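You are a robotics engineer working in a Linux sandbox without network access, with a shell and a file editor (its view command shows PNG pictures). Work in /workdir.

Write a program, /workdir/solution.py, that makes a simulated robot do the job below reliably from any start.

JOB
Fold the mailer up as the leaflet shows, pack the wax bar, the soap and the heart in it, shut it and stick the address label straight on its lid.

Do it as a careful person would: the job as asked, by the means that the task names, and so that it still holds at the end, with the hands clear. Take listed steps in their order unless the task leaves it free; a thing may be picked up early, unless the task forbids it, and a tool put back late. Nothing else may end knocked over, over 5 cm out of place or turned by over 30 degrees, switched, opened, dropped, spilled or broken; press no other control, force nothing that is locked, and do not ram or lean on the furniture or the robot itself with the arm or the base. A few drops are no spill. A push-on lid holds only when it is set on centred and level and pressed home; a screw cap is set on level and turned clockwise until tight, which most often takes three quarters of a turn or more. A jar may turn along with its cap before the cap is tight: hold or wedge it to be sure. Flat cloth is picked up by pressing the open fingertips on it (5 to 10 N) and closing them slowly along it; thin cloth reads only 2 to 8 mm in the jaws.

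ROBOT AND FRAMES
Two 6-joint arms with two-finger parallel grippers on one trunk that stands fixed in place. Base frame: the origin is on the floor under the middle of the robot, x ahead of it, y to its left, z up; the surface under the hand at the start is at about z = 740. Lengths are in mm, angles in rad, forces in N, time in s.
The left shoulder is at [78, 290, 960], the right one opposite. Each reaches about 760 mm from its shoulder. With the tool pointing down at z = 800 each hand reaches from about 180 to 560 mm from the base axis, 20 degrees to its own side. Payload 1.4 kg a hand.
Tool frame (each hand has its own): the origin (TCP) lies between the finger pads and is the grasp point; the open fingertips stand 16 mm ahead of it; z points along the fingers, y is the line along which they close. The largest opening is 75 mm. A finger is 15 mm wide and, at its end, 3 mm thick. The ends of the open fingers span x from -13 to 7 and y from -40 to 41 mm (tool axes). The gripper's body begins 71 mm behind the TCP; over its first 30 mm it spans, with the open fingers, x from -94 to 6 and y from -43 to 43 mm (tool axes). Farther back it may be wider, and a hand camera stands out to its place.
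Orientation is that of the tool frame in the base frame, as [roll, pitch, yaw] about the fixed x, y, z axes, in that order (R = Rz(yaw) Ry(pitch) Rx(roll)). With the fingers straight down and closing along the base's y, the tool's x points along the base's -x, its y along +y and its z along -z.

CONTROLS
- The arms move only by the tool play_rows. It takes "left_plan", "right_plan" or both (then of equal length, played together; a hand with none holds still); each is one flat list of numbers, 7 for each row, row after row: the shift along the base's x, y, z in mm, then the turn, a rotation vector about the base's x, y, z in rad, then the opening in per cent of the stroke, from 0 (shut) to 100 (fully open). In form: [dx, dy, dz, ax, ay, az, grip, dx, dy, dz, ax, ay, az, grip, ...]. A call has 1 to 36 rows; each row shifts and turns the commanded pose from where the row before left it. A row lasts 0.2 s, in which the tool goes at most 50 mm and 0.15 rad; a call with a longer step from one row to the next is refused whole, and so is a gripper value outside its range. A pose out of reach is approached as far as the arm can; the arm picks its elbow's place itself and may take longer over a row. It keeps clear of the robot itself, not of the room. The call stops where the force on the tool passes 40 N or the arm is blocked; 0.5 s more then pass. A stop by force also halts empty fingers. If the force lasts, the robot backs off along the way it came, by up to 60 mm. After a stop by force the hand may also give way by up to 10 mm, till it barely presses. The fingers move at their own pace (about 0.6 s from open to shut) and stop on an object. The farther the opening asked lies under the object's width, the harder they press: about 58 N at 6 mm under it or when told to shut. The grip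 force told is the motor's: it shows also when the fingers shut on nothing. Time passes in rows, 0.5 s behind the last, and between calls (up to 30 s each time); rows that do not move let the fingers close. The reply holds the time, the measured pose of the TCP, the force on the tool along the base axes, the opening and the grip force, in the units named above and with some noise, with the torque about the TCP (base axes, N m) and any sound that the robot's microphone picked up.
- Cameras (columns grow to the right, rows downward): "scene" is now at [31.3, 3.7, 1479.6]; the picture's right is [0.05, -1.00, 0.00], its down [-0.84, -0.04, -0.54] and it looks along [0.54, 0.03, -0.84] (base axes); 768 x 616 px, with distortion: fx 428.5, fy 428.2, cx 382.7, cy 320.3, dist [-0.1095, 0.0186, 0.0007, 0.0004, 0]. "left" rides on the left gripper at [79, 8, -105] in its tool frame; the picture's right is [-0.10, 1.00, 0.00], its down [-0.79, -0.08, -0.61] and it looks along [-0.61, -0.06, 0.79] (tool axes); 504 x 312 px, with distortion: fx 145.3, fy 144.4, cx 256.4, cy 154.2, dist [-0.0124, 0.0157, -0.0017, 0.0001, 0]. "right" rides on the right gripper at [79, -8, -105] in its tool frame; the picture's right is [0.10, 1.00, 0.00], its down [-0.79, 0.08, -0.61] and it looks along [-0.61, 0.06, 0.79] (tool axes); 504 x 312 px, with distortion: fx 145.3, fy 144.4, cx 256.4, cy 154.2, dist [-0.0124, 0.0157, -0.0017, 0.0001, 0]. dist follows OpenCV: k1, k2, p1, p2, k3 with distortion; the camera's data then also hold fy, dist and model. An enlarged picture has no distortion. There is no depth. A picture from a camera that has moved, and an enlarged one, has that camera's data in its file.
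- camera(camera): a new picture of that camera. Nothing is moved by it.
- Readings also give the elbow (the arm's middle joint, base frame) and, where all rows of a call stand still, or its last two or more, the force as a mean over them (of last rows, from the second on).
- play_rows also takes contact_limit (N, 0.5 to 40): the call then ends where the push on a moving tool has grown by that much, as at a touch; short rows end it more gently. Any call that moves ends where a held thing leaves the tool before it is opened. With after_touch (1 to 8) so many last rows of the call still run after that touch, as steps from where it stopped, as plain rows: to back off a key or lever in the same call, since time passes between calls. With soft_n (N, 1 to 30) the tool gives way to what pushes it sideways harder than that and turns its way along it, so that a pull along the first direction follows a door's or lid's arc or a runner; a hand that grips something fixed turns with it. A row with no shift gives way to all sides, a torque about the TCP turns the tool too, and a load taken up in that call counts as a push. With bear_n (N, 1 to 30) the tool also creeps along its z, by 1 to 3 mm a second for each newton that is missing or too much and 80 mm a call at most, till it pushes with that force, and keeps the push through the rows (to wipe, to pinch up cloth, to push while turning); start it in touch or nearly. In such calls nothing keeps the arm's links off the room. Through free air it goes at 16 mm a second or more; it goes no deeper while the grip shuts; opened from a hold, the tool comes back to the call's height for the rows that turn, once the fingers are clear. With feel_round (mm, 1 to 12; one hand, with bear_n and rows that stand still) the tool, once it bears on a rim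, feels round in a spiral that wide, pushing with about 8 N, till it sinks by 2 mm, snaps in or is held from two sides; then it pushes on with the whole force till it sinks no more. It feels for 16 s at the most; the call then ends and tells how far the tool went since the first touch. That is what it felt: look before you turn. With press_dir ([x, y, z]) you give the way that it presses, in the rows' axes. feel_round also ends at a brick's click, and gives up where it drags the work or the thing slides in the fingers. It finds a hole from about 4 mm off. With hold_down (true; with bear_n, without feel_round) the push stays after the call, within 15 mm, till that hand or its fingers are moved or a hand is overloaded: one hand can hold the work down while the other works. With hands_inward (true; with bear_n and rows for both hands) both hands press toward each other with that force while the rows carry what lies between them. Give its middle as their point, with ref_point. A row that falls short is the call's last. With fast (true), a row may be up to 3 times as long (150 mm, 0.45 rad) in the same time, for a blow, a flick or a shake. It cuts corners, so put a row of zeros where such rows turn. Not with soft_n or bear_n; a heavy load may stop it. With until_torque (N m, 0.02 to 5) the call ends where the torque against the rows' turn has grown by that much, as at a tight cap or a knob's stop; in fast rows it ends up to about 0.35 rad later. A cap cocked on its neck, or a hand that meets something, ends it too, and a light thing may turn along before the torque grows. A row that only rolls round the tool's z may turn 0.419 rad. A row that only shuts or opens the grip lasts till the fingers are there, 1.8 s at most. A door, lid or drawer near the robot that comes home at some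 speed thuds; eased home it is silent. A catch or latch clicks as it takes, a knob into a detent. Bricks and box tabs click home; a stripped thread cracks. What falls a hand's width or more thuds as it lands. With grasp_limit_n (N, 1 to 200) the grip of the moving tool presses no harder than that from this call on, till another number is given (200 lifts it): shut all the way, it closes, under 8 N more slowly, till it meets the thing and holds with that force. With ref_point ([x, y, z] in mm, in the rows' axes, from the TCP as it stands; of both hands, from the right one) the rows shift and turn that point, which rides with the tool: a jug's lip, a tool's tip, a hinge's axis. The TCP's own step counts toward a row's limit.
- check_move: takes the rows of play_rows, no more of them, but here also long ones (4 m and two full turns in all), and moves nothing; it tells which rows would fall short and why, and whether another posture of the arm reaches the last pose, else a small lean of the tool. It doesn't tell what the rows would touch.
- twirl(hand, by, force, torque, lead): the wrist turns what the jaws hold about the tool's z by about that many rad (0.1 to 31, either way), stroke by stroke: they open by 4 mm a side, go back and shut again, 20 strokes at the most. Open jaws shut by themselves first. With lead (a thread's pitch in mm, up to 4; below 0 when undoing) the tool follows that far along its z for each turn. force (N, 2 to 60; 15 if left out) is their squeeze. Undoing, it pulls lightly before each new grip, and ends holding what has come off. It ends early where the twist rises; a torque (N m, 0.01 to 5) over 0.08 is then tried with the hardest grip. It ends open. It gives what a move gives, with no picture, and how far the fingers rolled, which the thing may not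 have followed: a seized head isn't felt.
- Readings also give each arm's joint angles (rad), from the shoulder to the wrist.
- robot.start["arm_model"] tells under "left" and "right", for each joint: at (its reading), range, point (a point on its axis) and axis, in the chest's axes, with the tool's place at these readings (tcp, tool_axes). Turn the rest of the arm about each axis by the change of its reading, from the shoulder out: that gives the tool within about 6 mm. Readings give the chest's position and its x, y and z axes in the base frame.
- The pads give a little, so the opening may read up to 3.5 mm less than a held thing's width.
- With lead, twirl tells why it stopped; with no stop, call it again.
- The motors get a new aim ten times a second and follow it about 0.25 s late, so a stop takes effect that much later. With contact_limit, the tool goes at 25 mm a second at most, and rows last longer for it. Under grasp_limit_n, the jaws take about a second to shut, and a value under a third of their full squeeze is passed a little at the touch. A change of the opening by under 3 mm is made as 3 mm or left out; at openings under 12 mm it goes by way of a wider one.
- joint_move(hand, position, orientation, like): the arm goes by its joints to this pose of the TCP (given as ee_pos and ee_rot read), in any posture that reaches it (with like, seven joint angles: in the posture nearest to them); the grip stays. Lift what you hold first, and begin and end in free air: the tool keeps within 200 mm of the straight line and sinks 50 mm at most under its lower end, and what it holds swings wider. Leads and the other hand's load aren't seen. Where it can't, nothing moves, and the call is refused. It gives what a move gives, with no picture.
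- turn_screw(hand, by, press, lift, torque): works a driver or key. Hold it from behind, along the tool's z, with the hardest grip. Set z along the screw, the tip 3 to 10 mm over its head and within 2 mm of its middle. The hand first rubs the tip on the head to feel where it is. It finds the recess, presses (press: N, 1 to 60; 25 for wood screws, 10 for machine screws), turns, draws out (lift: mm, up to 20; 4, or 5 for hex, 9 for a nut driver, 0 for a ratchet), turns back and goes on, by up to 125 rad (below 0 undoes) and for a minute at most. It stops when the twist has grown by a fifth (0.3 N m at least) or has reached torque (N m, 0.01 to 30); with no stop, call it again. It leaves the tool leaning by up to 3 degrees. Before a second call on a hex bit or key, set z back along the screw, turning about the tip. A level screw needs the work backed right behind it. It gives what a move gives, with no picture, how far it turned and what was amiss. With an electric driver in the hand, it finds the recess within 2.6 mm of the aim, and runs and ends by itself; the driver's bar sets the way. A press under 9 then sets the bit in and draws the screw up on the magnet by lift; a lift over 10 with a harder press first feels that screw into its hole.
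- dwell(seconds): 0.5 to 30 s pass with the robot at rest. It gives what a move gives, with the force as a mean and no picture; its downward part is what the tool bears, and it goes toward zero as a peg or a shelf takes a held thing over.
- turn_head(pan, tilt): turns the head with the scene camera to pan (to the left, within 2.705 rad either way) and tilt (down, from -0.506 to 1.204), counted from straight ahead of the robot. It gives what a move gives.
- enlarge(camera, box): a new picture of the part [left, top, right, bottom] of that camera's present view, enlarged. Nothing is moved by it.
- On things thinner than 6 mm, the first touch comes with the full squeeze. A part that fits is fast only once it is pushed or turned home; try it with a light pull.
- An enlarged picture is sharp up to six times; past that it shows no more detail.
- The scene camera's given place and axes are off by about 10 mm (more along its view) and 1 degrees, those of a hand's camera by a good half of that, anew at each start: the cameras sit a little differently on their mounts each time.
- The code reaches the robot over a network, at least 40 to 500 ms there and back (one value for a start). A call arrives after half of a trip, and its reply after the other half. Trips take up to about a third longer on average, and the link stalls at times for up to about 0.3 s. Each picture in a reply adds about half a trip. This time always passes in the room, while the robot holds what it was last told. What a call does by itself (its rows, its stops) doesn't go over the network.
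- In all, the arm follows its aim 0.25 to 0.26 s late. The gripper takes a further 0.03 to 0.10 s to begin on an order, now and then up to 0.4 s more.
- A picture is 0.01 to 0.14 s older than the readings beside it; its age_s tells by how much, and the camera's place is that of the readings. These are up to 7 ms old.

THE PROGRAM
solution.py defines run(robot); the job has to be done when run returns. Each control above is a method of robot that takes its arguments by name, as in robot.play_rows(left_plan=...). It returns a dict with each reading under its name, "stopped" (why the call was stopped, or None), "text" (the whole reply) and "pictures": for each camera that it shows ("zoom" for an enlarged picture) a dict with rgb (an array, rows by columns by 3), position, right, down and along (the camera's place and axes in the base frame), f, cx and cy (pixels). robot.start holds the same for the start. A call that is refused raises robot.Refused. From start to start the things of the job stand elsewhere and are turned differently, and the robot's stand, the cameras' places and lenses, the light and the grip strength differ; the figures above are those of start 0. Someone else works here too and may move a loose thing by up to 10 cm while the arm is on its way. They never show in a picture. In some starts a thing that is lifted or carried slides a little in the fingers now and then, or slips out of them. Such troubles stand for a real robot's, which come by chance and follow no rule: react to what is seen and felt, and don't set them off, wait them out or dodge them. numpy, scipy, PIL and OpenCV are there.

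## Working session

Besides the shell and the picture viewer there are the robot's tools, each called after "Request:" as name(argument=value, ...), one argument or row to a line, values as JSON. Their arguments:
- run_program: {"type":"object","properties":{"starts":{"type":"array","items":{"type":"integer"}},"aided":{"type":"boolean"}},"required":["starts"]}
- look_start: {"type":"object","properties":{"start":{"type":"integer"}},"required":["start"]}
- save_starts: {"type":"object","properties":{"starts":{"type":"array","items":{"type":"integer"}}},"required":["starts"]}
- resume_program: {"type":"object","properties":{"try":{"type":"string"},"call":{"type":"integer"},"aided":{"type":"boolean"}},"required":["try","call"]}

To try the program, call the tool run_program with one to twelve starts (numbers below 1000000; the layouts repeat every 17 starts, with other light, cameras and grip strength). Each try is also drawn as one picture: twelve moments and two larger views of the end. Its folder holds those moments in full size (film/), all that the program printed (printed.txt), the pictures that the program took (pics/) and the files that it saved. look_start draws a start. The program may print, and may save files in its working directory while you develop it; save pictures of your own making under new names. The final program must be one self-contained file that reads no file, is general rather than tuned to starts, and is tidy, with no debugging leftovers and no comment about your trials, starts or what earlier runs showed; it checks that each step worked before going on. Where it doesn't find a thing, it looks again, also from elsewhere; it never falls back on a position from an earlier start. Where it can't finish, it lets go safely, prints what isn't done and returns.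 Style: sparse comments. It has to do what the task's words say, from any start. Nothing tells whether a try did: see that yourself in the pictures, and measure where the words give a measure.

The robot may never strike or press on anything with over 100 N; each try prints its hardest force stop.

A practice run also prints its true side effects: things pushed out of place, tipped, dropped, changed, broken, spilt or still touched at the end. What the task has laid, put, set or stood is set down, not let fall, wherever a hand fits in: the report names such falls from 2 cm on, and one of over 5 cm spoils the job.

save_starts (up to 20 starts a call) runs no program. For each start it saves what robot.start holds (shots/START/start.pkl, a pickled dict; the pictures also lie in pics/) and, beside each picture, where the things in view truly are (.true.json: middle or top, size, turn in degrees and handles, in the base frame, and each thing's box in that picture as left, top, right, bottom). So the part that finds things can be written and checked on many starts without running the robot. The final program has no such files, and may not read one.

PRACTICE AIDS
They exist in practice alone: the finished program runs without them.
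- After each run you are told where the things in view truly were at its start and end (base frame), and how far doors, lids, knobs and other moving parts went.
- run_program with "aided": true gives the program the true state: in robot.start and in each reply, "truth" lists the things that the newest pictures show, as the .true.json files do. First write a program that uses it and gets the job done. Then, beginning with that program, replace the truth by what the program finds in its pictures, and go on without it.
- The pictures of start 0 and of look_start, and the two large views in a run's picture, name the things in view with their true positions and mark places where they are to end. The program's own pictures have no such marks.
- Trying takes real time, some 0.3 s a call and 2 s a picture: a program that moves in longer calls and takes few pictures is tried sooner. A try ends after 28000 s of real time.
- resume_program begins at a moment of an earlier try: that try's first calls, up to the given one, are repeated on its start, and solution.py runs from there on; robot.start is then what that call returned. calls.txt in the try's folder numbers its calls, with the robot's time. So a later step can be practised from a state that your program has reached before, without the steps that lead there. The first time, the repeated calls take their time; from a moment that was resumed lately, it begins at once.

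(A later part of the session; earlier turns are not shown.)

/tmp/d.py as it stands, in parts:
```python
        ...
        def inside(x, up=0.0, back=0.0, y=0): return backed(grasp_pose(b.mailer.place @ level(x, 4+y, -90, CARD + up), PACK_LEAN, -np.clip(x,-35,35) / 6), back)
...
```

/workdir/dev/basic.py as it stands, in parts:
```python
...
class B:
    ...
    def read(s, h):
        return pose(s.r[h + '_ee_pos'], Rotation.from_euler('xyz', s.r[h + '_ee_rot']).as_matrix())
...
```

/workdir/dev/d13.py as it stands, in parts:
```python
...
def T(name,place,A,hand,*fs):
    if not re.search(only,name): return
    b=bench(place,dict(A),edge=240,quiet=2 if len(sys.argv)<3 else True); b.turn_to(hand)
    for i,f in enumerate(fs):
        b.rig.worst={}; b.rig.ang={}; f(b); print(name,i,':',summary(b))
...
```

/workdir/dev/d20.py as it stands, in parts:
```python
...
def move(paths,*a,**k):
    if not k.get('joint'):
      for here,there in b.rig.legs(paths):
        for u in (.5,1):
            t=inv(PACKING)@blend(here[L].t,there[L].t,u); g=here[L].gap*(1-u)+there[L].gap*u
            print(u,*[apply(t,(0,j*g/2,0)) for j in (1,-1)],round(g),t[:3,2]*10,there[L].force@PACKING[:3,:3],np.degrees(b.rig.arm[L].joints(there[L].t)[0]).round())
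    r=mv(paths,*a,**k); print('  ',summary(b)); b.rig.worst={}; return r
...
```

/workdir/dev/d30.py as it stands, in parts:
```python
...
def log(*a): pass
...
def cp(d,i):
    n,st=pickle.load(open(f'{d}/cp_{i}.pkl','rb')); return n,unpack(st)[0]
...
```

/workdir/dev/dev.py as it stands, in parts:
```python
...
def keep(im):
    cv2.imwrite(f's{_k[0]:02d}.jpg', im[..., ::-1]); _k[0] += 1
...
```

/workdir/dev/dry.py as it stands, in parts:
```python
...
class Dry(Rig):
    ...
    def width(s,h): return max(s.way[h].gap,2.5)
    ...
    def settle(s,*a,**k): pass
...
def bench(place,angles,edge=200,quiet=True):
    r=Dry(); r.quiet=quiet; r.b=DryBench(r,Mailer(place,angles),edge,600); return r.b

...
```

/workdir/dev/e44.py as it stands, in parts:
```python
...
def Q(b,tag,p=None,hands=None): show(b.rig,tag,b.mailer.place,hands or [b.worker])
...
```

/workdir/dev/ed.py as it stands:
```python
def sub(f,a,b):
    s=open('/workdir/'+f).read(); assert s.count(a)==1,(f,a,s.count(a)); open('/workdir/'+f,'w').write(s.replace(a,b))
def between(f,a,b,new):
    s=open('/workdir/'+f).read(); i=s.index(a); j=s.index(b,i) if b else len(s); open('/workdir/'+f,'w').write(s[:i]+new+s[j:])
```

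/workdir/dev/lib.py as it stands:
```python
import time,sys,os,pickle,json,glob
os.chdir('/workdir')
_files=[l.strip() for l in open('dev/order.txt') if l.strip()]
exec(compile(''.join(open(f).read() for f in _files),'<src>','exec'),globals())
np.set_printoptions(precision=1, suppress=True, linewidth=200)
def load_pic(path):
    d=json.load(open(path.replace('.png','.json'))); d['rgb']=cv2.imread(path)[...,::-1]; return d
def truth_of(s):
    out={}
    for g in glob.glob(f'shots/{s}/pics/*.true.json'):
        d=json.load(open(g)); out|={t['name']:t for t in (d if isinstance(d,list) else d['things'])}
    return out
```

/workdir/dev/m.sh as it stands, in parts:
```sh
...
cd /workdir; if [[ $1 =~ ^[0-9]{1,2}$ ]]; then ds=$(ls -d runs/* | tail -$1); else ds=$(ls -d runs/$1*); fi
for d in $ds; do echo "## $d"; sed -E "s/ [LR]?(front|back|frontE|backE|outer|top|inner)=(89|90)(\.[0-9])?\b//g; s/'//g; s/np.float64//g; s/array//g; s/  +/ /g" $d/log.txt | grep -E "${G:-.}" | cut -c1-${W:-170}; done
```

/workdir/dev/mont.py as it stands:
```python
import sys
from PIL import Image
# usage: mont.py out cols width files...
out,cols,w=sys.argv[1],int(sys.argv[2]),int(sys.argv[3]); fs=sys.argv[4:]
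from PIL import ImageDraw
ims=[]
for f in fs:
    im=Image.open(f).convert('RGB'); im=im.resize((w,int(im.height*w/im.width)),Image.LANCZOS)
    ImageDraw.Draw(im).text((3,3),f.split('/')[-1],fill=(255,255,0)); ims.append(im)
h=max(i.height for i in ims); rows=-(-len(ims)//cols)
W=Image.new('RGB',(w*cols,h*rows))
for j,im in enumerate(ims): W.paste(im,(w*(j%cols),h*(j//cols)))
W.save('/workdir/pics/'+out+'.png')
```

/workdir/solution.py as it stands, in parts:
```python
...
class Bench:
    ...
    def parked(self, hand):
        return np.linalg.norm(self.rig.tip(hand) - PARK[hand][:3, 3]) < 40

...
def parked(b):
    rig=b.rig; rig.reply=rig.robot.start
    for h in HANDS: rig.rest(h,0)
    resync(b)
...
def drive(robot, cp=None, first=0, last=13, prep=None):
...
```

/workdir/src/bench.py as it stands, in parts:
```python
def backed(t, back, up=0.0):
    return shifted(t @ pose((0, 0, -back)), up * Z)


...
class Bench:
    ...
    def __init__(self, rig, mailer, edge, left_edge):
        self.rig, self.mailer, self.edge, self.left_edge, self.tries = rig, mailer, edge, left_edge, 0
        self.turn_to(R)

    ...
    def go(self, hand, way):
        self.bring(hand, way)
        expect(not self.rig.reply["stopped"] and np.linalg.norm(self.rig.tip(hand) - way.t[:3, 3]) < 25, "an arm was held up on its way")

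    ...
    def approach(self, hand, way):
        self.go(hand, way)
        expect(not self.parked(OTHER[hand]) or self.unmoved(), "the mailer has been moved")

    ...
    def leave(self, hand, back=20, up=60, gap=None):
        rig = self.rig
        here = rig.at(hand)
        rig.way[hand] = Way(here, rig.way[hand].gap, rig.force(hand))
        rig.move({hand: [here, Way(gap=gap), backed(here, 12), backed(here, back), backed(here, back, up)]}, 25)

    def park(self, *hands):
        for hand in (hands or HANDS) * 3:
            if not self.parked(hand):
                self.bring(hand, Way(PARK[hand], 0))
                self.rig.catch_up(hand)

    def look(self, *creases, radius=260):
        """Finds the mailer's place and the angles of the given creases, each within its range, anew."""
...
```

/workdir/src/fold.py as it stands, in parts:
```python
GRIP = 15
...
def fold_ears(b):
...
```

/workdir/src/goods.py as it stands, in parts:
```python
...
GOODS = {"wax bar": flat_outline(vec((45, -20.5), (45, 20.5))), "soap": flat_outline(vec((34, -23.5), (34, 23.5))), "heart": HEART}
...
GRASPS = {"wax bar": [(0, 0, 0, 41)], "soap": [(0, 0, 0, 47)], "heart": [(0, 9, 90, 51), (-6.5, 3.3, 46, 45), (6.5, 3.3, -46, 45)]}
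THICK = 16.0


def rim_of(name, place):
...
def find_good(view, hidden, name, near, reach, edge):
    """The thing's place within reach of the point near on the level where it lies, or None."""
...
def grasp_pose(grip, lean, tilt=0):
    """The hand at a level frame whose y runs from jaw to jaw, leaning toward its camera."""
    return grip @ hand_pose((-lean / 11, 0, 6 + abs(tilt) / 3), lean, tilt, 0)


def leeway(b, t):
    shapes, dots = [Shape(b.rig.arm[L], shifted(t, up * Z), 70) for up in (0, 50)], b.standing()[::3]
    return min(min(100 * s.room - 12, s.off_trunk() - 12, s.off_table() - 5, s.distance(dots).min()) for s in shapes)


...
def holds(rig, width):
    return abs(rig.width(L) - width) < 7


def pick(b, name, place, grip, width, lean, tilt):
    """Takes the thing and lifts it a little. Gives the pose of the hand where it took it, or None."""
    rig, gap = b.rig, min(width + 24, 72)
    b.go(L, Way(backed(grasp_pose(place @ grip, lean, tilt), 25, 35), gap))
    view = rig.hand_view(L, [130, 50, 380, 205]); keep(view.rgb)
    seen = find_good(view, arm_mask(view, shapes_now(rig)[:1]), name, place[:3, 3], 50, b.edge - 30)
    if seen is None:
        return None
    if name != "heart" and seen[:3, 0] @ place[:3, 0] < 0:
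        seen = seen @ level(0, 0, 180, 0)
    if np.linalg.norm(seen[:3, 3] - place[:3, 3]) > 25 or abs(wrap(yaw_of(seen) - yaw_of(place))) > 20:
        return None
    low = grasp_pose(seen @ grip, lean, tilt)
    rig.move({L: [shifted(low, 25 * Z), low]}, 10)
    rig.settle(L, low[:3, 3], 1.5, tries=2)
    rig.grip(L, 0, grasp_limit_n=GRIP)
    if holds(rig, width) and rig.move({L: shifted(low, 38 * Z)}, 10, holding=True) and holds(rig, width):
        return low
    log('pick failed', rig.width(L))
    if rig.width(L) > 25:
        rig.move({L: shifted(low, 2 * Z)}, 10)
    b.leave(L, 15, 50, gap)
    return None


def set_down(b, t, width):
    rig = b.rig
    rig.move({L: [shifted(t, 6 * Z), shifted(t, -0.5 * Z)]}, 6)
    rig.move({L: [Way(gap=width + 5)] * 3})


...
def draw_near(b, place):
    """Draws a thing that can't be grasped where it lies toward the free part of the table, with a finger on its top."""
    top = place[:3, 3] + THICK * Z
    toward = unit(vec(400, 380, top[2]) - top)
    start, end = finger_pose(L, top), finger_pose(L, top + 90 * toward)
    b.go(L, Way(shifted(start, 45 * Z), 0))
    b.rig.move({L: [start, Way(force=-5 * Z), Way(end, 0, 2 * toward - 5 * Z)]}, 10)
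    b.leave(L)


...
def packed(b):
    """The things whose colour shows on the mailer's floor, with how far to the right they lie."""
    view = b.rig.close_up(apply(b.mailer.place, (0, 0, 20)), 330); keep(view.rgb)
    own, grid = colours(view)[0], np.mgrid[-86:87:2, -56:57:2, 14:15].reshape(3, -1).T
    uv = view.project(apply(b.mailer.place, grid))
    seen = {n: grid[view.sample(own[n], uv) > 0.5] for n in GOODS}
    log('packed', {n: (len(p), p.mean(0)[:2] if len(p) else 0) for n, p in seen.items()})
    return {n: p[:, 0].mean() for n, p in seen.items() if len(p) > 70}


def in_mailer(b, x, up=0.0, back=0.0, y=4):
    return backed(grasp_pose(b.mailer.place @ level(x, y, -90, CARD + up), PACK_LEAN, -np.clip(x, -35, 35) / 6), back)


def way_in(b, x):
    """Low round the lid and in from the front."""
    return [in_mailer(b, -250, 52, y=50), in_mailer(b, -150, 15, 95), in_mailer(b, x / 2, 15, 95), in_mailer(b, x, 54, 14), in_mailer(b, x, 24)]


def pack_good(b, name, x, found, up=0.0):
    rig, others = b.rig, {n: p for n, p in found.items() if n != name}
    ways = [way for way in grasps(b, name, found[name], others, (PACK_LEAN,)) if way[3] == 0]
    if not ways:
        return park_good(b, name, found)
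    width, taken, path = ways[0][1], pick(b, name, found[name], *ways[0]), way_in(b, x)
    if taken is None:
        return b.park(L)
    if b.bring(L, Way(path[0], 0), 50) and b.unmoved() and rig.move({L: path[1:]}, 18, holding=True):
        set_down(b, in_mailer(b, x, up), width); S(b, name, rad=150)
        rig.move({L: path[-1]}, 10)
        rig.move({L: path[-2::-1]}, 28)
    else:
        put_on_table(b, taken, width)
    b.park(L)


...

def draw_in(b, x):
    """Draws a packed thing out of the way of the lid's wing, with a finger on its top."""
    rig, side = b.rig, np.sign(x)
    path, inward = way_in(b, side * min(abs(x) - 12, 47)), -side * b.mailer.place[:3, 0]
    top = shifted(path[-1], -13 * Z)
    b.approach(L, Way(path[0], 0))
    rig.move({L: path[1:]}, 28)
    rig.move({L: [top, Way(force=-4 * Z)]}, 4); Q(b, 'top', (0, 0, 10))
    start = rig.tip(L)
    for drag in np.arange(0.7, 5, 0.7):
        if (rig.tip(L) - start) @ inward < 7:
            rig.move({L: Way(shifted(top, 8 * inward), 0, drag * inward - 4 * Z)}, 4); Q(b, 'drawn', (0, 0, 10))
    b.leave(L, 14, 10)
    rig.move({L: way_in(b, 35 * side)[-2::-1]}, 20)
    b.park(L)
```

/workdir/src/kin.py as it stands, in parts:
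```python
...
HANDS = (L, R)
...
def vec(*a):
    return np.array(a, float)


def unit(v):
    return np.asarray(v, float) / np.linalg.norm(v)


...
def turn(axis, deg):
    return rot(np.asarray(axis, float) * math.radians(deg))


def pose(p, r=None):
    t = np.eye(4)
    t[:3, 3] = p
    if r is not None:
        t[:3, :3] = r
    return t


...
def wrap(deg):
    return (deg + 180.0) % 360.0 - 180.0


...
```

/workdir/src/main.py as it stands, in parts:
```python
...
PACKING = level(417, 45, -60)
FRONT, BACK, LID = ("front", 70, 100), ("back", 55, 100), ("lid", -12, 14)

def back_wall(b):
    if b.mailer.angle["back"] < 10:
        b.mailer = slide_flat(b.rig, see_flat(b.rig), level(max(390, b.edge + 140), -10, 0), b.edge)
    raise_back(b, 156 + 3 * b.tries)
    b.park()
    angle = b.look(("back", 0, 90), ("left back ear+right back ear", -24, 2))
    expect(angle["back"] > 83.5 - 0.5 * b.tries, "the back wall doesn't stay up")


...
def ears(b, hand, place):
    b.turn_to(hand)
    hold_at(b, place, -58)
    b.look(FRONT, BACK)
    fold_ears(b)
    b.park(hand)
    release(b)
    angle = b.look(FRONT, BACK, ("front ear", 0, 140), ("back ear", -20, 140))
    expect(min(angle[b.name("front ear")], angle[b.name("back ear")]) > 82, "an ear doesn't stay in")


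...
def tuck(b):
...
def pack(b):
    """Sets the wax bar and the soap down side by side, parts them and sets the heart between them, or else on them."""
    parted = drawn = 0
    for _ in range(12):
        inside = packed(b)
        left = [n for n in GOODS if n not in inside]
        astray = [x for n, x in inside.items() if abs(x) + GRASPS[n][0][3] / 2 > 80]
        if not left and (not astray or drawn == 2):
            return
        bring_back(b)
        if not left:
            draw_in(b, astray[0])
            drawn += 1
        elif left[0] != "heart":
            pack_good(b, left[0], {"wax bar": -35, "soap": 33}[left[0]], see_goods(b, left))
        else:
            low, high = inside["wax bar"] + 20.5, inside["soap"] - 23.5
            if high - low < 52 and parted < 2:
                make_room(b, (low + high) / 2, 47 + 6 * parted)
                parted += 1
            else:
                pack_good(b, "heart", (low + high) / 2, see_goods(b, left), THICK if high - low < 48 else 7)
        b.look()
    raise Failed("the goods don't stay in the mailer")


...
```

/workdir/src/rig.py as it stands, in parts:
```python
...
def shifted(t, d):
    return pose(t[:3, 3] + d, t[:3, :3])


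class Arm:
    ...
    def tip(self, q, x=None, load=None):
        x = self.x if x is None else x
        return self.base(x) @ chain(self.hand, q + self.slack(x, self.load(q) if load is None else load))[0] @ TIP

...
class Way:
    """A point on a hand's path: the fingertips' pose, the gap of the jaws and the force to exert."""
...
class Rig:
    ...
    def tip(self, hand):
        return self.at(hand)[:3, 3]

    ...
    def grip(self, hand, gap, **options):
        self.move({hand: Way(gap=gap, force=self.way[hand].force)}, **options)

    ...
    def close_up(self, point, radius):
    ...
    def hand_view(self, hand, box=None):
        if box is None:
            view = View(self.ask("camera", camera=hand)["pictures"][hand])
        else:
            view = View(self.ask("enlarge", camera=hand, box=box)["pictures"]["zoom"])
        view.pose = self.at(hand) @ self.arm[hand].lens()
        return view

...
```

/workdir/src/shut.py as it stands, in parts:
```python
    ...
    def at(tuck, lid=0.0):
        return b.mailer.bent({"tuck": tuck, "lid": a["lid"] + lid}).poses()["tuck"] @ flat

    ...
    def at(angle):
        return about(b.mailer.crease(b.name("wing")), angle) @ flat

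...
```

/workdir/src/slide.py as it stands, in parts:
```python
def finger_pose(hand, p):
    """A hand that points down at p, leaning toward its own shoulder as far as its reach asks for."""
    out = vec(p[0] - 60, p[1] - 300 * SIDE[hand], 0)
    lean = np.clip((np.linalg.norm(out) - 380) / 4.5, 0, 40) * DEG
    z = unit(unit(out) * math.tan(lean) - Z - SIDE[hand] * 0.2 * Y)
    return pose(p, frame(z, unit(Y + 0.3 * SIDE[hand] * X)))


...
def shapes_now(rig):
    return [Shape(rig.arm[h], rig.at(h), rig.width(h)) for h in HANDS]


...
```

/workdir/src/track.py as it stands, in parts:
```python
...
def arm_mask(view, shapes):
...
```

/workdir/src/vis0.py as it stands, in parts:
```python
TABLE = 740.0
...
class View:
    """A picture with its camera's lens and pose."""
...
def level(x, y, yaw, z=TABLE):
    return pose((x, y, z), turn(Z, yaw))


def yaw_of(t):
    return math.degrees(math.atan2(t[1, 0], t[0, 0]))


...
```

```bash
cd /workdir && cp -r src dev/src_085 && cat > /tmp/e.py <<'EOF'
exec(open('dev/ed.py').read())
g='src/goods.py'; m='src/main.py'
between(g,'def pick(b, name','def set_down(','''def tip_over(b, place, bearing):
    """Sweeps a finger across just above the height of a lying thing, which lays it down if it stands on its edge."""
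    middle, across = place[:3, 3] + (THICK + 9) * Z, turn(Z, bearing) @ place[:3, 1]
    across = across * math.copysign(1, across @ (FREE - middle))
    start, end = finger_pose(L, middle - 50 * across), finger_pose(L, middle + 25 * across)
    b.go(L, Way(shifted(start, 50 * Z), 0))
    b.rig.move({L: [start, end, shifted(end, 50 * Z)]}, 8)


def pick(b, name, place, grip, width, lean, tilt):
    """Takes the thing and lifts it a little. Gives the pose of the hand where it took it, or None."""
    rig, gap = b.rig, min(width + 24, 72)
    b.go(L, Way(backed(grasp_pose(place @ grip, lean, tilt), 25, 35), gap))
    view = rig.hand_view(L, [130, 50, 380, 205]); keep(view.rgb)
    seen = find_good(view, arm_mask(view, shapes_now(rig)[:1]), name, place[:3, 3], 50, b.edge - 30)
    if seen is None:
        return None
    if name != "heart" and seen[:3, 0] @ place[:3, 0] < 0:
        seen = seen @ level(0, 0, 180, 0)
    if np.linalg.norm(seen[:3, 3] - place[:3, 3]) < 25 and abs(wrap(yaw_of(seen) - yaw_of(place))) < 20:
        low = grasp_pose(seen @ grip, lean, tilt)
        rig.move({L: [shifted(low, 25 * Z), low]}, 10)
        rig.settle(L, low[:3, 3], 1.5, tries=2)
        rig.grip(L, 0, grasp_limit_n=GRIP)
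        if holds(rig, width) and rig.move({L: shifted(low, 38 * Z)}, 10, holding=True) and holds(rig, width):
            b.misses = 0
            return low
        log('pick failed', rig.width(L))
        if rig.width(L) > 25:
            rig.move({L: shifted(low, 2 * Z)}, 10)
        b.leave(L, 15, 50, gap)
    b.misses += 1
    if b.misses > 1:
        log('tip over', b.misses)
        tip_over(b, seen, 60 * (b.misses - 2))
    return None


''')
sub(g,'THICK = 16.0\n','THICK = 16.0\nFREE = vec(400, 380, TABLE + THICK)\n')
sub(g,'unit(vec(400, 380, top[2]) - top)','unit(FREE - top)')
sub('src/bench.py','self.left_edge, self.tries = rig, mailer, edge, left_edge, 0','self.left_edge = rig, mailer, edge, left_edge\n        self.tries = self.misses = 0')
sub(g,'''with how far to the right they lie."""''','''each with the x of its middle and the y of its rear end."""''')
sub(g,'''    log('packed', {n: (len(p), p.mean(0)[:2] if len(p) else 0) for n, p in seen.items()})
    return {n: p[:, 0].mean() for n, p in seen.items() if len(p) > 70}
''','''    log('packed', {n: (len(p), round(p[:, 0].mean()), round(np.percentile(p[:, 1], 99) - 1)) for n, p in seen.items() if len(p)})
    return {n: (p[:, 0].mean(), np.percentile(p[:, 1], 99) - 1) for n, p in seen.items() if len(p) > 70}


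def misplaced(name, x, rear):
    """The shift that takes a packed thing out of the way of the lid's wings and tuck."""
    side, front = abs(x) + GRASPS[name][0][3] / 2, rear - np.ptp(GOODS[name][:, 0])
    return vec(-8 * np.sign(x) if side > 80 else 0, -43 - front if front < -50 else 0, 0)
''')
sub(g,'back=0.0, y=4):','back=0.0, y=7):')
between(g,'def draw_in(b, x):',None,'') if False else None
s=open(g).read(); i=s.index('def draw_in(b, x):')
s=s[:i]+'''def draw_in(b, x, shift):
    """Shifts the packed thing that lies at x with a finger on its top."""
    rig, shift = b.rig, b.mailer.place[:3, :3] @ shift
    path = way_in(b, np.clip(0.83 * x, -47, 47))
    top = shifted(path[-1], -13 * Z)
    b.approach(L, Way(path[0], 0))
    rig.move({L: path[1:]}, 28)
    rig.move({L: [top, Way(force=-4 * Z)]}, 4); Q(b, 'top', (0, 0, 10))
    goal = rig.tip(L) + shift
    for drag in np.arange(0.7, 5, 0.7):
        if (goal - rig.tip(L)) @ unit(shift) > 1:
            rig.move({L: Way(shifted(top, shift), 0, drag * unit(shift) - 4 * Z)}, 4); Q(b, 'drawn', (0, 0, 10))
    b.leave(L, 14, 10)
    rig.move({L: way_in(b, np.clip(x, -35, 35))[-2::-1]}, 20)
    b.park(L)
'''
open(g,'w').write(s)
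sub(m,'''        astray = [x for n, x in inside.items() if abs(x) + GRASPS[n][0][3] / 2 > 80]
        if not left and (not astray or drawn == 2):''','''        astray = [(at[0], misplaced(n, *at)) for n, at in inside.items() if misplaced(n, *at).any()]
        if not left and (not astray or drawn == 4):''')
sub(m,'draw_in(b, astray[0])','draw_in(b, *astray[drawn % len(astray)])')
sub(m,'inside["wax bar"] + 20.5, inside["soap"] - 23.5','inside["wax bar"][0] + 20.5, inside["soap"][0] - 23.5')
sub(m,'    for _ in range(12):\n        inside','    for _ in range(14):\n        inside')
sub(m,'("left back ear+right back ear", -24, 2)','("left back ear+right back ear", -34, 0)')
sub(m,'''    b.look(FRONT, BACK)
    fold_ears(b)''','''    b.look(FRONT, BACK, BACK_EAR)
    fold_ears(b)''')
sub(m,'''("front ear", 0, 140), ("back ear", -20, 140))''','''("front ear", -30, 140), BACK_EAR)''')
sub(m,'''FRONT, BACK, LID = ("front", 70, 100), ("back", 55, 100), ("lid", -12, 14)''','''FRONT, BACK, BACK_EAR, LID = ("front", 70, 100), ("back", 55, 100), ("back ear", -70, 140), ("lid", -12, 14)''')
EOF
cat dev/ed.py; python3 /tmp/e.py; git diff --stat 2>/dev/null; diff -r dev/src_085 src | grep -c '^[<>]'
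cat > dev/d33.py <<'EOF'
exec(open('/workdir/dev/d30.py').read().split("if __name__")[0])
for d in sorted(glob.glob('runs/085*')):
    if not os.path.exists(d+'/cp_10.pkl'): continue
    n,b=cp(d,10); got=[]
    for f in sorted(glob.glob(d+'/pics/*_zoom.png'))[::-1][:45]:
        v=View(load_pic(f))
        if np.linalg.norm(v.given[:3,3]-b.rig.scene.given[:3,3])>20: continue
        v.pose=b.rig.scene.pose
        b.rig.close_up=lambda *a: v; keep=lambda a: 0
        r=packed(b)
        if len(r)==3: got.append(f[-12:-9]+' '+' '.join(f"{k[:3]} {x:4.0f} {y:3.0f} {misplaced(k,x,y)[:2]}" for k,(x,y) in r.items()))
        if len(got)==2: break
    print(d[9:],got[-1])
EOF
python3 dev/d33.py
```

```text
def sub(f,a,b):
    s=open('/workdir/'+f).read(); assert s.count(a)==1,(f,a,s.count(a)); open('/workdir/'+f,'w').write(s.replace(a,b))
def between(f,a,b,new):
    s=open('/workdir/'+f).read(); i=s.index(a); j=s.index(b,i) if b else len(s); open('/workdir/'+f,'w').write(s[:i]+new+s[j:])
91
start57 568 wax  -52  51 [0. 0.] soa   49  41 [0. 0.] hea   -2  30 [0. 0.]
start66 528 wax  -50  33 [ 0. 14.] soa   54  25 [0. 0.] hea   -1  27 [0. 0.]
start72 551 wax  -49  45 [0. 0.] soa   54  31 [0. 0.] hea    6  25 [0. 0.]
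start73 576 wax  -52  51 [0. 0.] soa   50  40 [0. 0.] hea    2  32 [0. 0.]
start74 549 wax  -54  47 [0. 0.] soa   56  37 [0. 0.] hea   -1  28 [0. 0.]
start75 567 wax  -53  31 [ 0. 16.] soa   50  31 [0. 0.] hea    1  21 [0. 0.]
start76 564 wax  -50  47 [0. 0.] soa   52  35 [0. 0.] hea    1  31 [0. 0.]
start78 545 wax  -46  47 [0. 0.] soa   55  33 [0. 0.] hea    7  14 [0. 0.]
start79 549 wax  -54  49 [0. 0.] soa   55  41 [0. 0.] hea   -0  31 [0. 0.]
start80 570 wax  -55  43 [0. 0.] soa   53  27 [0. 0.] hea   -1  15 [0. 0.]
start81 561 wax  -48  45 [0. 0.] soa   54  37 [0. 0.] hea    1  25 [0. 0.]
```

```bash
cd /workdir && sed -i 's/np.percentile(p\[:, 1\], 99) - 1/np.percentile(p[:, 1], 99) - 2/g' src/goods.py && cat dev/b.sh && cat > dev/e45.py <<'EOF'
exec(open('/workdir/dev/shadow.py').read())
_mis=misplaced; _n=[0]
def misplaced(name,x,rear):
    return vec(0,8,0) if name=='wax bar' and _n[0]<1 else _mis(name,x,rear)
_di=draw_in
def draw_in(b,x,shift):
    _n[0]+=1; _di(b,x,shift)
def prep(b):
    b.misses=0; parked(b)
def run(robot): drive(robot,'085_start77/cp_9.pkl',10,11,prep)
EOF
sed -i "1s/.*/$(sed ':a;N;$!ba;s/\n/\\n/g' dev/shadow.py | sed 's/[&/]/\\&/g')/" dev/e45.py; dev/b.sh dev/e45.py; tail -18 solution.py; python3 dev/d13.py 2>&1 | tail -15
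```

```text
#!/bin/bash
cd /workdir; cat $(cat dev/order.txt) dev/dev.py "$@" > solution.py; python3 -m py_compile solution.py
def low_room(rig,h,t):
    q,room=rig.arm[h].joints(t)
    if room<0.06 and room<_low.get((rig.robot.n,h),1)-0.03: _low[rig.robot.n,h]=room; log('  LOWROOM',rig.robot.n+1,h,room,np.degrees(q).round())
def snap(rig,p,rad=200,tag=''): pass
def hsnap(rig,h,box=None): pass
def Q(b,tag,p=None,hands=None): show(b.rig,tag,b.mailer.place,hands or [b.worker])
def V(b,tag,pic=True): Q(b,tag)
def LS(b,place,tag,hand=True): show(b.rig,tag,place,[R])
def run(robot): drive(robot)
_mis=misplaced; _n=[0]
def misplaced(name,x,rear):
    return vec(0,8,0) if name=='wax bar' and _n[0]<1 else _mis(name,x,rear)
_di=draw_in
def draw_in(b,x,shift):
    _n[0]+=1; _di(b,x,shift)
def prep(b):
    b.misses=0; parked(b)
def run(robot): drive(robot,'085_start77/cp_9.pkl',10,11,prep)
pack 0 : L:tuck -2
pack 1 : L:tuck -2
pack 2 : 
pack 3 : 
Traceback (most recent call last):
  File "/workdir/dev/d13.py", line 36, in <module>
    T('pack',PACKING,A,L,*[lambda b,n=n,x=x:pack_good(b,n,x,{n:level(470,462,20)}) for n,x in (('wax bar',-35),('soap',33),('heart',-3))],lambda b:make_room(b,-3,47),lambda b:draw_in(b,61),lambda b:draw_in(b,-62),lead_lid,press_lid)
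    ~^^^^^^^^^^^^^^^^^^^^^^^^^^^^^^^^^^^^^^^^^^^^^^^^^^^^^^^^^^^^^^^^^^^^^^^^^^^^^^^^^^^^^^^^^^^^^^^^^^^^^^^^^^^^^^^^^^^^^^^^^^^^^^^^^^^^^^^^^^^^^^^^^^^^^^^^^^^^^^^^^^^^^^^^^^^^^^^^^^^^^^^^^^^^^^^^^^^^^^^^^^^^^^^^^^^^^^^^^^^^^^^^^^^
  File "/workdir/dev/d13.py", line 14, in T
    b.rig.worst={}; b.rig.ang={}; f(b); print(name,i,':',summary(b))
                                  ~^^^
  File "/workdir/dev/d13.py", line 36, in <lambda>
    T('pack',PACKING,A,L,*[lambda b,n=n,x=x:pack_good(b,n,x,{n:level(470,462,20)}) for n,x in (('wax bar',-35),('soap',33),('heart',-3))],lambda b:make_room(b,-3,47),lambda b:draw_in(b,61),lambda b:draw_in(b,-62),lead_lid,press_lid)
                                                                                                                                                                               ~~~~~~~^^^^^^
TypeError: draw_in() missing 1 required positional argument: 'shift'
```

```bash
cd /workdir && sed -i 's/lambda b:draw_in(b,61),lambda b:draw_in(b,-62)/lambda b:draw_in(b,61,vec(-8,0,0)),lambda b:draw_in(b,-62,vec(8,0,0)),lambda b:draw_in(b,-52,vec(0,16,0)),lambda b:draw_in(b,55,vec(-8,12,0))/' dev/d13.py; python3 dev/d13.py pack 2>&1 | tail -12; python3 dev/d13.py pack v 2>&1 | head -20 | cut -c1-250; cat dev/d13.py | head -22
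```

```text
pack 0 : L:tuck -2
pack 1 : L:tuck -2
pack 2 : 
pack 3 : 
pack 4 : L:right wing -6, L:tuck -2
pack 5 : L:left wing -4, L:tuck -2
pack 6 : L:lid -12, L:tuck -2, L:left wing -1
pack 7 : L:lid -9, L:right wing -4, L:tuck -2
pack 8 : L:tuck -18, L:lid -6
pack 9 : L:tuck -11
L[-34   2  76] q[ 44  34  97  44 127  72]  L:tuck -2
L[-34   2  76] q[ 44  34  97  44 127  72]  L:tuck -2
pack 0 : L:tuck -2
L[32  2 76] q[ 45  37  93  33 123  70]  L:tuck -2
L[32  2 76] q[ 45  37  93  33 123  70]  L:tuck -2
pack 1 : L:tuck -2
pack 2 : 
pack 3 : 
L[46  2 76] q[ 45  40  88  35 123  70]  L:tuck -2
L[47 10 35] q[ 44  44  90  28 123  69]  L:right wing -6
L[47 10 22] q[ 44  46  91  26 123  69]  L:right wing -6
L[47 10 22] q[ 44  46  91  26 123  69]  L:right wing -6
L[39 10 22] q[ 44  45  94  24 123  69]  L:right wing -2
L[34  2 76] q[ 45  37  92  33 123  70]  L:tuck -2
pack 4 : L:right wing -6, L:tuck -2
L[-46   2  76] q[ 43  32 101  42 126  71]  L:tuck -2
L[-47  10  35] q[ 42  37 103  33 126  70]  L:left wing -4
L[-47  10  22] q[ 42  39 104  31 126  70]  L:left wing -4
L[-47  10  22] q[ 42  39 104  31 126  70]  L:left wing -4
L[-34   2  76] q[ 44  34  97  44 127  72]  L:tuck -2
exec(open('/workdir/dev/dry.py').read())
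def log(*a):
    if a[0]=='go' and a[3]<0: print(a,end=' ')
def S(*a,**k): pass
Q=LS=keep=V=S
DEEP=False
Dry.catch_up=lambda s,h: None; Dry.reply={"stopped":None}
DryBench.look=lambda s,*a,**k: s.mailer.angle
only=sys.argv[1] if len(sys.argv)>1 else '.'
def T(name,place,A,hand,*fs):
    if not re.search(only,name): return
    b=bench(place,dict(A),edge=240,quiet=2 if len(sys.argv)<3 else True); b.turn_to(hand)
    for i,f in enumerate(fs):
        b.rig.worst={}; b.rig.ang={}; f(b); print(name,i,':',summary(b))
A={'front':78,'back':85,'left back ear':-26,'right back ear':-26}
T('back',level(390,-10,0),{'back':10,'lid':10},R,lambda b:raise_back(b,156))
T('front',level(390,-10,0),A|{'front':0},R,lambda b:raise_front(b))
T('earsR',level(432,54,-24),A,R,lambda b:hold_at(b,level(400,45,-90),-58),fold_ears,lambda b:(b.park(R),release(b)))
A|={'right back ear':92,'right front ear':96,'back':74}
T('earsL',level(400,45,-90),A,L,lambda b:hold_at(b,level(385,0,-90),-58),fold_ears,lambda b:(b.park(L),release(b)))
A|={'left back ear':92,'left front ear':96,'back':71}
def half(b): b.mailer=b.mailer.bent({b.name('outer'):50,b.name('top'):49,b.name('inner'):4,'back':85})
```

```bash
cd /workdir && cat > /tmp/e.py <<'EOF'
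exec(open('dev/ed.py').read())
g='src/goods.py'
sub(g,'back=0.0, y=7):','back=0.0, y=4):')
sub(g,'set_down(b, in_mailer(b, x, up), width)','set_down(b, in_mailer(b, x, up, y=7), width)')
sub(g,'''    rig, shift = b.rig, b.mailer.place[:3, :3] @ shift
    path = way_in(b, np.clip(0.83 * x, -47, 47))
    top = shifted(path[-1], -13 * Z)
''','''    rig, x = b.rig, np.clip(0.8 * x, -46, 46)
    path, top = way_in(b, x), in_mailer(b, x, 11, y=4 - shift[1])
    shift = b.mailer.place[:3, :3] @ shift
''')
sub(g,'''    rig.move({L: path[1:]}, 28)
    rig.move({L: [top,''','''    rig.move({L: path[1:-1] + [shifted(top, 13 * Z)]}, 28)
    rig.move({L: [top,''')
EOF
python3 /tmp/e.py; python3 dev/d13.py pack 2>&1 | tail -12; dev/b.sh dev/e45.py
```

```text
pack 0 : 
pack 1 : 
pack 2 : 
pack 3 : 
pack 4 : L:right wing -4
pack 5 : L:left wing -3
pack 6 : 
pack 7 : L:right wing -2
pack 8 : L:tuck -18, L:lid -6
pack 9 : L:tuck -11
```

Request:
resume_program(
  try="085_start77",
  call=470,
  aided=true,
)

```text
start 77: the program ran to its end; ended at 2214 s after 452 calls; force stops 0; side effects: none; picture: runs/086_start77/film.png
truly, at the start (base frame, mm): mailer middle [396.0, -48.0, 741.0], turned -78.0 degrees; wax bar middle [411.0, 388.0, 748.0], turned -70.0 degrees; mailer inside top [400.0, -48.0, 743.0], turned -78.0 degrees; soap middle [561.0, 380.0, 748.0], turned -51.0 degrees; heart middle [442.0, 232.0, 748.0], turned -10.0 degrees; address label middle [577.0, -362.0, 815.0], turned -81.0 degrees; mailer front wall middle [307.0, -67.0, 741.0], turned to 0.0 degrees (shut 90.0, open 0.0); mailer right front ear middle [334.0, -186.0, 741.0], turned to -0.0 degrees (shut 90.0, open 0.0); mailer right outer wall middle [423.0, -176.0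, 741.0], turned to -0.0 degrees (shut 90.0, open 0.0); mailer right wall top middle [430.0, -210.0, 741.0], turned to 0.0 degrees (shut 90.0, open 0.0); mailer left front ear middle [283.0, 51.0, 741.0], turned to -0.0 degrees (shut 90.0, open 0.0); mailer right inner wall middle [438.0, -243.0, 741.0], turned to 0.0 degrees (shut 90.0, open 0.0); mailer left inner wall middle [354.0, 146.0, 741.0], turned to 0.0 degrees (shut 90.0, open 0.0); mailer back wall middle [484.0, -29.0, 741.0], turned to -0.0 degrees (shut 90.0, open 0.0); mailer right back ear middle [508.0, -148.0, 741.0], turned to 0.0 degrees (shut 90.0, open 0.0); mailer left outer wall middle [368.0, 79.0, 741.0], turned to -0.0 degrees (shut 90.0, open 0.0)
truly, at the end (base frame, mm): mailer middle [427.0, 42.0, 741.0], turned -60.0 degrees; wax bar middle [406.0, 86.0, 751.0], turned 30.0 degrees; mailer inside top [431.0, 44.0, 743.0], turned -60.0 degrees; soap middle [446.0, -12.0, 751.0], turned 27.0 degrees; heart middle [377.0, 380.0, 756.0], turned 113.0 degrees; address label middle [577.0, -362.0, 815.0], turned -81.0 degrees; mailer left lid wing middle [417.0, 138.0, 863.0], turned to 87.4 degrees (shut 90.0, open 0.0); mailer left wall top middle [380.0, 125.0, 804.0], turned to 91.2 degrees (shut 90.0, open 0.0); mailer left outer wall middle [378.0, 128.0, 773.0], turned to 89.6 degrees (shut 90.0, open 0.0); mailer left back ear middle [409.0, 141.0, 772.0], turned to 89.5 degrees (shut 90.0, open 0.0); mailer left inner wall middle [382.0, 122.0, 773.0], turned to 88.2 degrees (shut 90.0, open 0.0); mailer left front ear middle [352.0, 108.0, 772.0], turned to 89.5 degrees (shut 90.0, open 0.0); label feeder middle [617.0, -355.0, 777.0], turned -81.0 degrees; mailer tuck flap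 middle [464.0, 64.0, 938.0], turned to 48.1 degrees (shut 90.0, open 0.0)
truly, parts that move: mailer front wall turns from 90 (shut) to 0 (open) degrees: 0 at the start, 0 to 135.7 on the way, 89.9 at the end; mailer right front ear turns from 90 (shut) to 0 (open) degrees: -0 at the start, -2.5 to 161.8 on the way, 89.5 at the end; mailer right outer wall turns from 90 (shut) to 0 (open) degrees: -0 at the start, -0 to 90.5 on the way, 89.6 at the end; mailer right wall top turns from 90 (shut) to 0 (open) degrees: 0 at the start, 0 to 99.4 on the way, 92.2 at the end; mailer left front ear turns from 90 (shut) to 0 (open) degrees: -0 at the start, -2.5 to 167.9 on the way, 89.5 at the end; mailer right inner wall turns from 90 (shut) to 0 (open) degrees: 0 at the start, 0 to 105.7 on the way, 87.1 at the end; mailer left inner wall turns from 90 (shut) to 0 (open) degrees: 0 at the start, 0 to 107.7 on the way, 88.2 at the end; mailer back wall turns from 90 (shut) to 0 (open) degrees: -0 at the start, -0 to 150.5 on the way, 89.4 at the end
Trouble: the goods don't stay in the mailer
Trouble: the goods don't stay in the mailer
Trouble: the goods don't stay in the mailer
Trouble: the goods don't stay in the mailer
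```

```bash
cd /workdir; sed -E "s/np.float64//g; s/array//g; s/'//g; s/  +/ /g" runs/086_start77/log.txt | grep -v -E "^look|^packed" | cut -c1-150 | head -50; ls runs/086_start77/pics | grep png | head -24 | tr '\n' ' '
```

```text
resync left 0.0 0.64
resync right 0.14 0.1
==== 10 packing the goods
good heart 0.76 (([368., 341.]), 96)
good heart 1.74 (([369.5, 332. ]), -48)
good heart 0.76 (([368., 341.]), 96)
good heart 1.74 (([369.5, 332. ]), -51)
tip over 2
good heart 0.93 (([387.5, 377. ]), 114)
good heart 1.76 (([387.5, 369.5]), -24)
tip over 3
good heart 0.92 (([374. , 381.5]), 114)
good heart 1.72 (([374. , 372.5]), -24)
tip over 4
good heart 1.02 (([432.5, 381.5]), -12)
good heart 1.56 (([428. , 402.5]), -105)
tip over 5
good heart 1.09 (([429.5, 381.5]), 0)
good heart 1.6 (([420.5, 405.5]), -90)
tip over 6
good heart 0.95 (([426.5, 369.5]), 12)
good heart 1.6 (([422., 344.]), -75)
tip over 7
good heart 0.97 (([425. , 375.5]), 9)
good heart 1.64 (([417.5, 350. ]), -75)
tip over 8
good heart 1.07 (([413., 380.]), 3)
good heart 1.7 (([401., 401.]), -81)
tip over 9
good heart 0.88 (([410., 365.]), 12)
good heart 1.64 (([405.5, 339.5]), -75)
tip over 10
good heart 0.92 (([410., 371.]), 9)
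good heart 1.67 (([404. , 345.5]), -75)
tip over 11
good heart 0.9 (([410., 371.]), 9)
good heart 1.67 (([404., 344.]), -75)
tip over 12
good heart 0.92 (([414.5, 387.5]), 12)
good heart 1.65 (([410. , 360.5]), -75)
tip over 13
good heart 0.94 (([416., 392.]), 18)
good heart 1.58 (([411.5, 368. ]), -75)
tip over 14
RETRY the goods dont stay in the mailer
good heart 1.01 (([408.5, 395. ]), 9)
good heart 1.74 (([393.5, 414.5]), -63)
tip over 15
good heart 0.92 (([407., 377.]), 9)
good heart 1.66 (([401. , 351.5]), -75)
530_zoom.png 531_zoom.png 532_zoom.png 534_zoom.png 537_zoom.png 538_zoom.png 539_zoom.png 541_zoom.png 545_zoom.png 546_zoom.png 547_zoom.png 549_zoom.png 553_zoom.png 554_zoom.png 555_zoom.png 557_zoom.png 561_zoom.png 562_zoom.png 563_zoom.png 565_zoom.png 570_zoom.png 571_zoom.png 572_zoom.png 574_zoom.png 
```

```bash
cd /workdir && python3 dev/mont.py a 3 560 runs/086_start77/pics/{532,534,547,549,565,574}_zoom.png
```

```text
(no output)
```

View /workdir/pics/a.png

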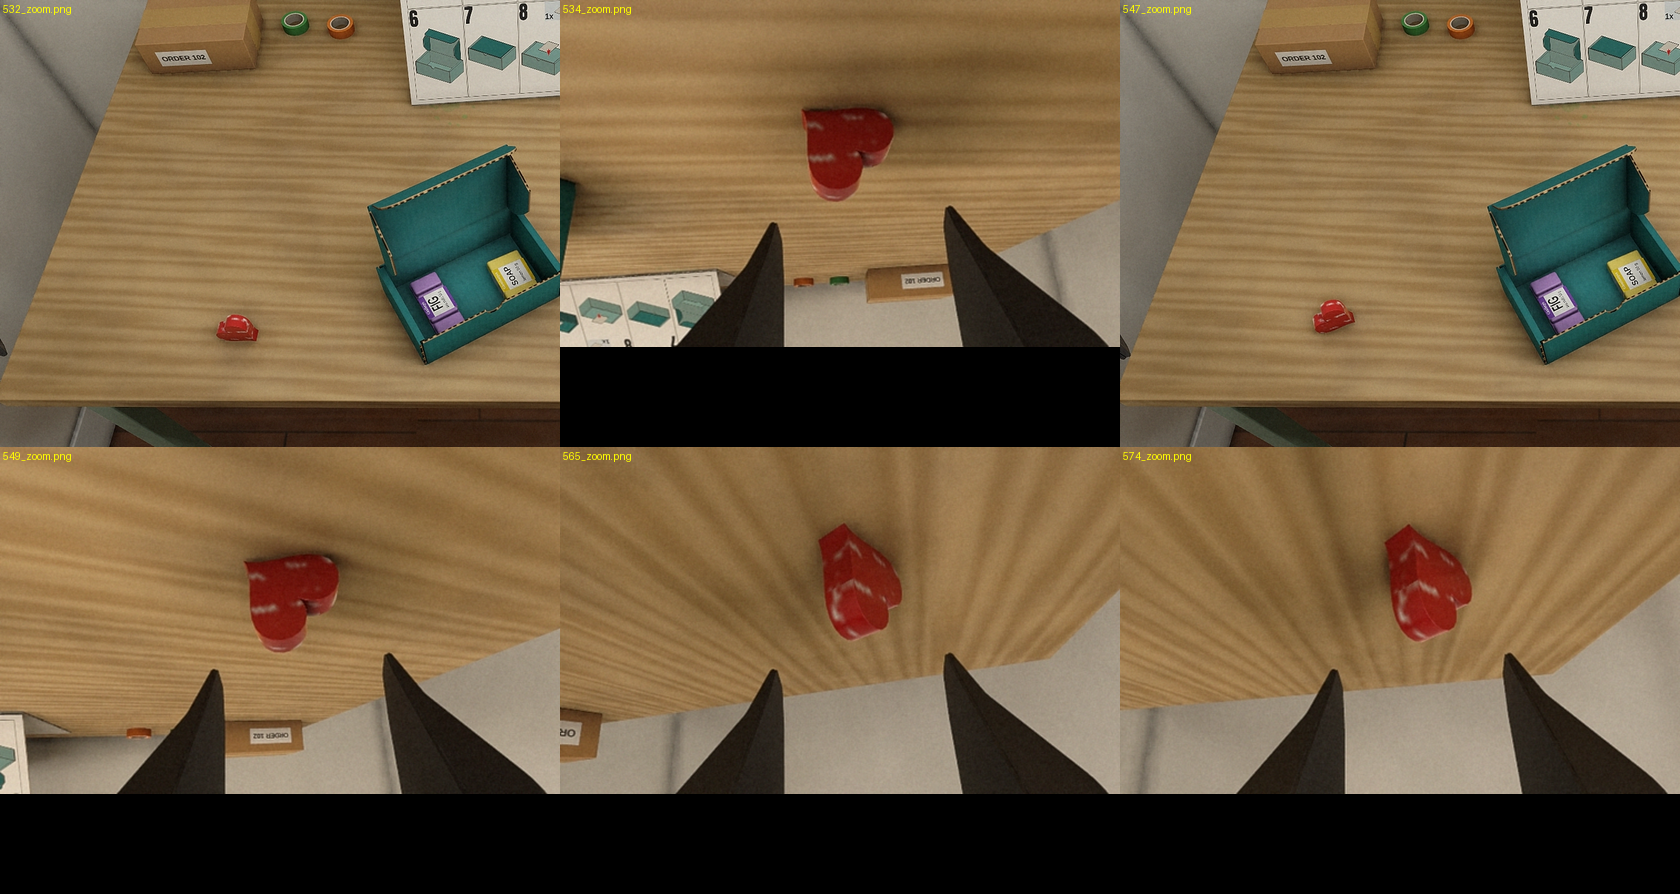

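```bash
cd /workdir && cat > /tmp/e.py <<'EOF'
exec(open('dev/ed.py').read())
g='src/goods.py'
between(g,'def tip_over(','def pick(','''def tip_over(b, place, bearing):
    """Sweeps the flat of the fingers across above the height of a lying thing, which lays it down if it stands on its edge."""
    sweeps = []
    for flip, lean in itertools.product((0, 180), (-20, -10, 0, 10, 25)):
        grip = level(*place[:2, 3], bearing + flip, TABLE + THICK + 5)
        ahead = math.copysign(1, grip[:3, 1] @ (FREE - grip[:3, 3]))
        ends = [grasp_pose(grip @ pose((8, ahead * y, 0)), lean) for y in (-45, 25)]
        sweeps.append((min(*[leeway(b, t) for t in ends], 5) - lean / 20, ends))
    start, end = max(sweeps, key=lambda s: s[0])[1]; log('sweep', max(s[0] for s in sweeps), start[:3, 3], end[:3, 3], start[:3, 2])
    b.go(L, Way(shifted(start, 50 * Z), 0))
    b.rig.move({L: [start, end, shifted(end, 50 * Z)]}, 8)


''')
sub(g,'tip_over(b, seen, 60 * (b.misses - 2))','tip_over(b, place, 60 * b.misses)')
s=open('dev/e45.py').read()
s=s.replace("def prep(b):","_to=tip_over\ndef tip_over(b,*a):\n    if b.misses>7: raise SystemError('enough')\n    _to(b,*a); b.rig.close_up(a[0][:3,3],120); log([(t['centre'],t['yaw']) for t in b.rig.robot.truth if t['name']=='heart'])\ndef prep(b):")
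open('dev/e45.py','w').write(s)
EOF
python3 /tmp/e.py; dev/b.sh dev/e45.py
cat > dev/d34.py <<'EOF'
exec(open('/workdir/dev/d13.py').read().split("A={'front'")[0])
def log(*a): print(*a)
A={'front':89,'back':90,'tuck':48,**{h+' '+k:90 for h in HANDS for k in ('front ear','back ear','outer','top','inner','wing')}}
for p in ((368,341),(560,440),(270,440),(630,400),(330,200)):
    T('pack',PACKING,A,L,*[lambda b,k=k:tip_over(b,level(*p,0),60*k) for k in (2,3,4)])
EOF
python3 dev/d34.py
```

```text
sweep 6.0 [324.1 327.  767. ] [384.7 362.  767. ] [-0.2  0.3 -0.9]
pack 0 : 
sweep 6.0 [358.2 296.  767. ] [358.2 366.  767. ] [-0.3  0.  -0.9]
pack 1 : 
sweep 6.0 [324.1 355.  767. ] [384.7 320.  767. ] [-0.2 -0.3 -0.9]
pack 2 : 
sweep -29.337370468825952 [603.9 454.  767. ] [543.3 419.  767. ] [ 0.2 -0.3 -0.9]
pack 0 : L room -27
sweep 3.75 [554.3 485.  767. ] [554.3 415.  767. ] [ 0.4 -0.  -0.9]
pack 1 : 
sweep 3.75 [596.1 412.5 767. ] [535.5 447.5 767. ] [ 0.2  0.4 -0.9]
pack 2 : 
sweep 6.0 [226.1 426.  767. ] [286.7 461.  767. ] [-0.2  0.3 -0.9]
pack 0 : 
sweep 6.0 [260.2 485.  767. ] [260.2 415.  767. ] [-0.3  0.  -0.9]
pack 1 : 
sweep 6.0 [226.1 454.  767. ] [286.7 419.  767. ] [-0.2 -0.3 -0.9]
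pack 2 : 
sweep -74.48416821020783 [673.9 414.  767. ] [613.3 379.  767. ] [ 0.2 -0.3 -0.9]
pack 0 : L room -72, L leaflet -23
sweep 3.75 [624.3 445.  767. ] [624.3 375.  767. ] [ 0.4 -0.  -0.9]
pack 1 : 
sweep -30.665948582557803 [673.9 386.  767. ] [613.3 421.  767. ] [ 0.2  0.3 -0.9]
pack 2 : L room -28, L leaflet -23
sweep 4.5 [287.5 183.6 767. ] [348.1 218.6 767. ] [ 0.1 -0.2 -1. ]
pack 0 : L:tuck -2
sweep -0.7181073765780805 [324.3 155.  767. ] [324.3 225.  767. ] [ 0.4 -0.  -0.9]
go left 10 0.0
pack 1 : L:left wing -9
sweep 2.190179544364133 [364.1 169.  767. ] [303.4 204.  767. ] [-0.2 -0.3 -0.9]
pack 2 : L:left wing -0
```

```bash
cd /workdir && cat > /tmp/e.py <<'EOF'
exec(open('dev/ed.py').read())
g='src/goods.py'
between(g,'    sweeps = []\n','def pick(','''    for lean, flip in itertools.product((-20, -10, 0, 10, 25), (0, 180)):
        grip = level(*place[:2, 3], bearing + flip, TABLE + THICK + 5)
        ahead = math.copysign(1, grip[:3, 1] @ (FREE - grip[:3, 3]))
        start, end = (grasp_pose(grip @ pose((8, ahead * y, 0)), lean) for y in (-45, 25))
        if min(leeway(b, start), leeway(b, end)) > 2:
            b.go(L, Way(shifted(start, 50 * Z), 0)); log('sweep', start[:3, 3], end[:3, 3], lean)
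            return b.rig.move({L: [start, end, shifted(end, 50 * Z)]}, 8)


''')
EOF
python3 /tmp/e.py; dev/b.sh dev/e45.py; python3 dev/d34.py | head -6
```

```text
sweep [324.1 327.  767. ] [384.7 362.  767. ] -20
pack 0 : 
sweep [358.2 296.  767. ] [358.2 366.  767. ] -20
pack 1 : 
sweep [324.1 355.  767. ] [384.7 320.  767. ] -20
pack 2 : 
```

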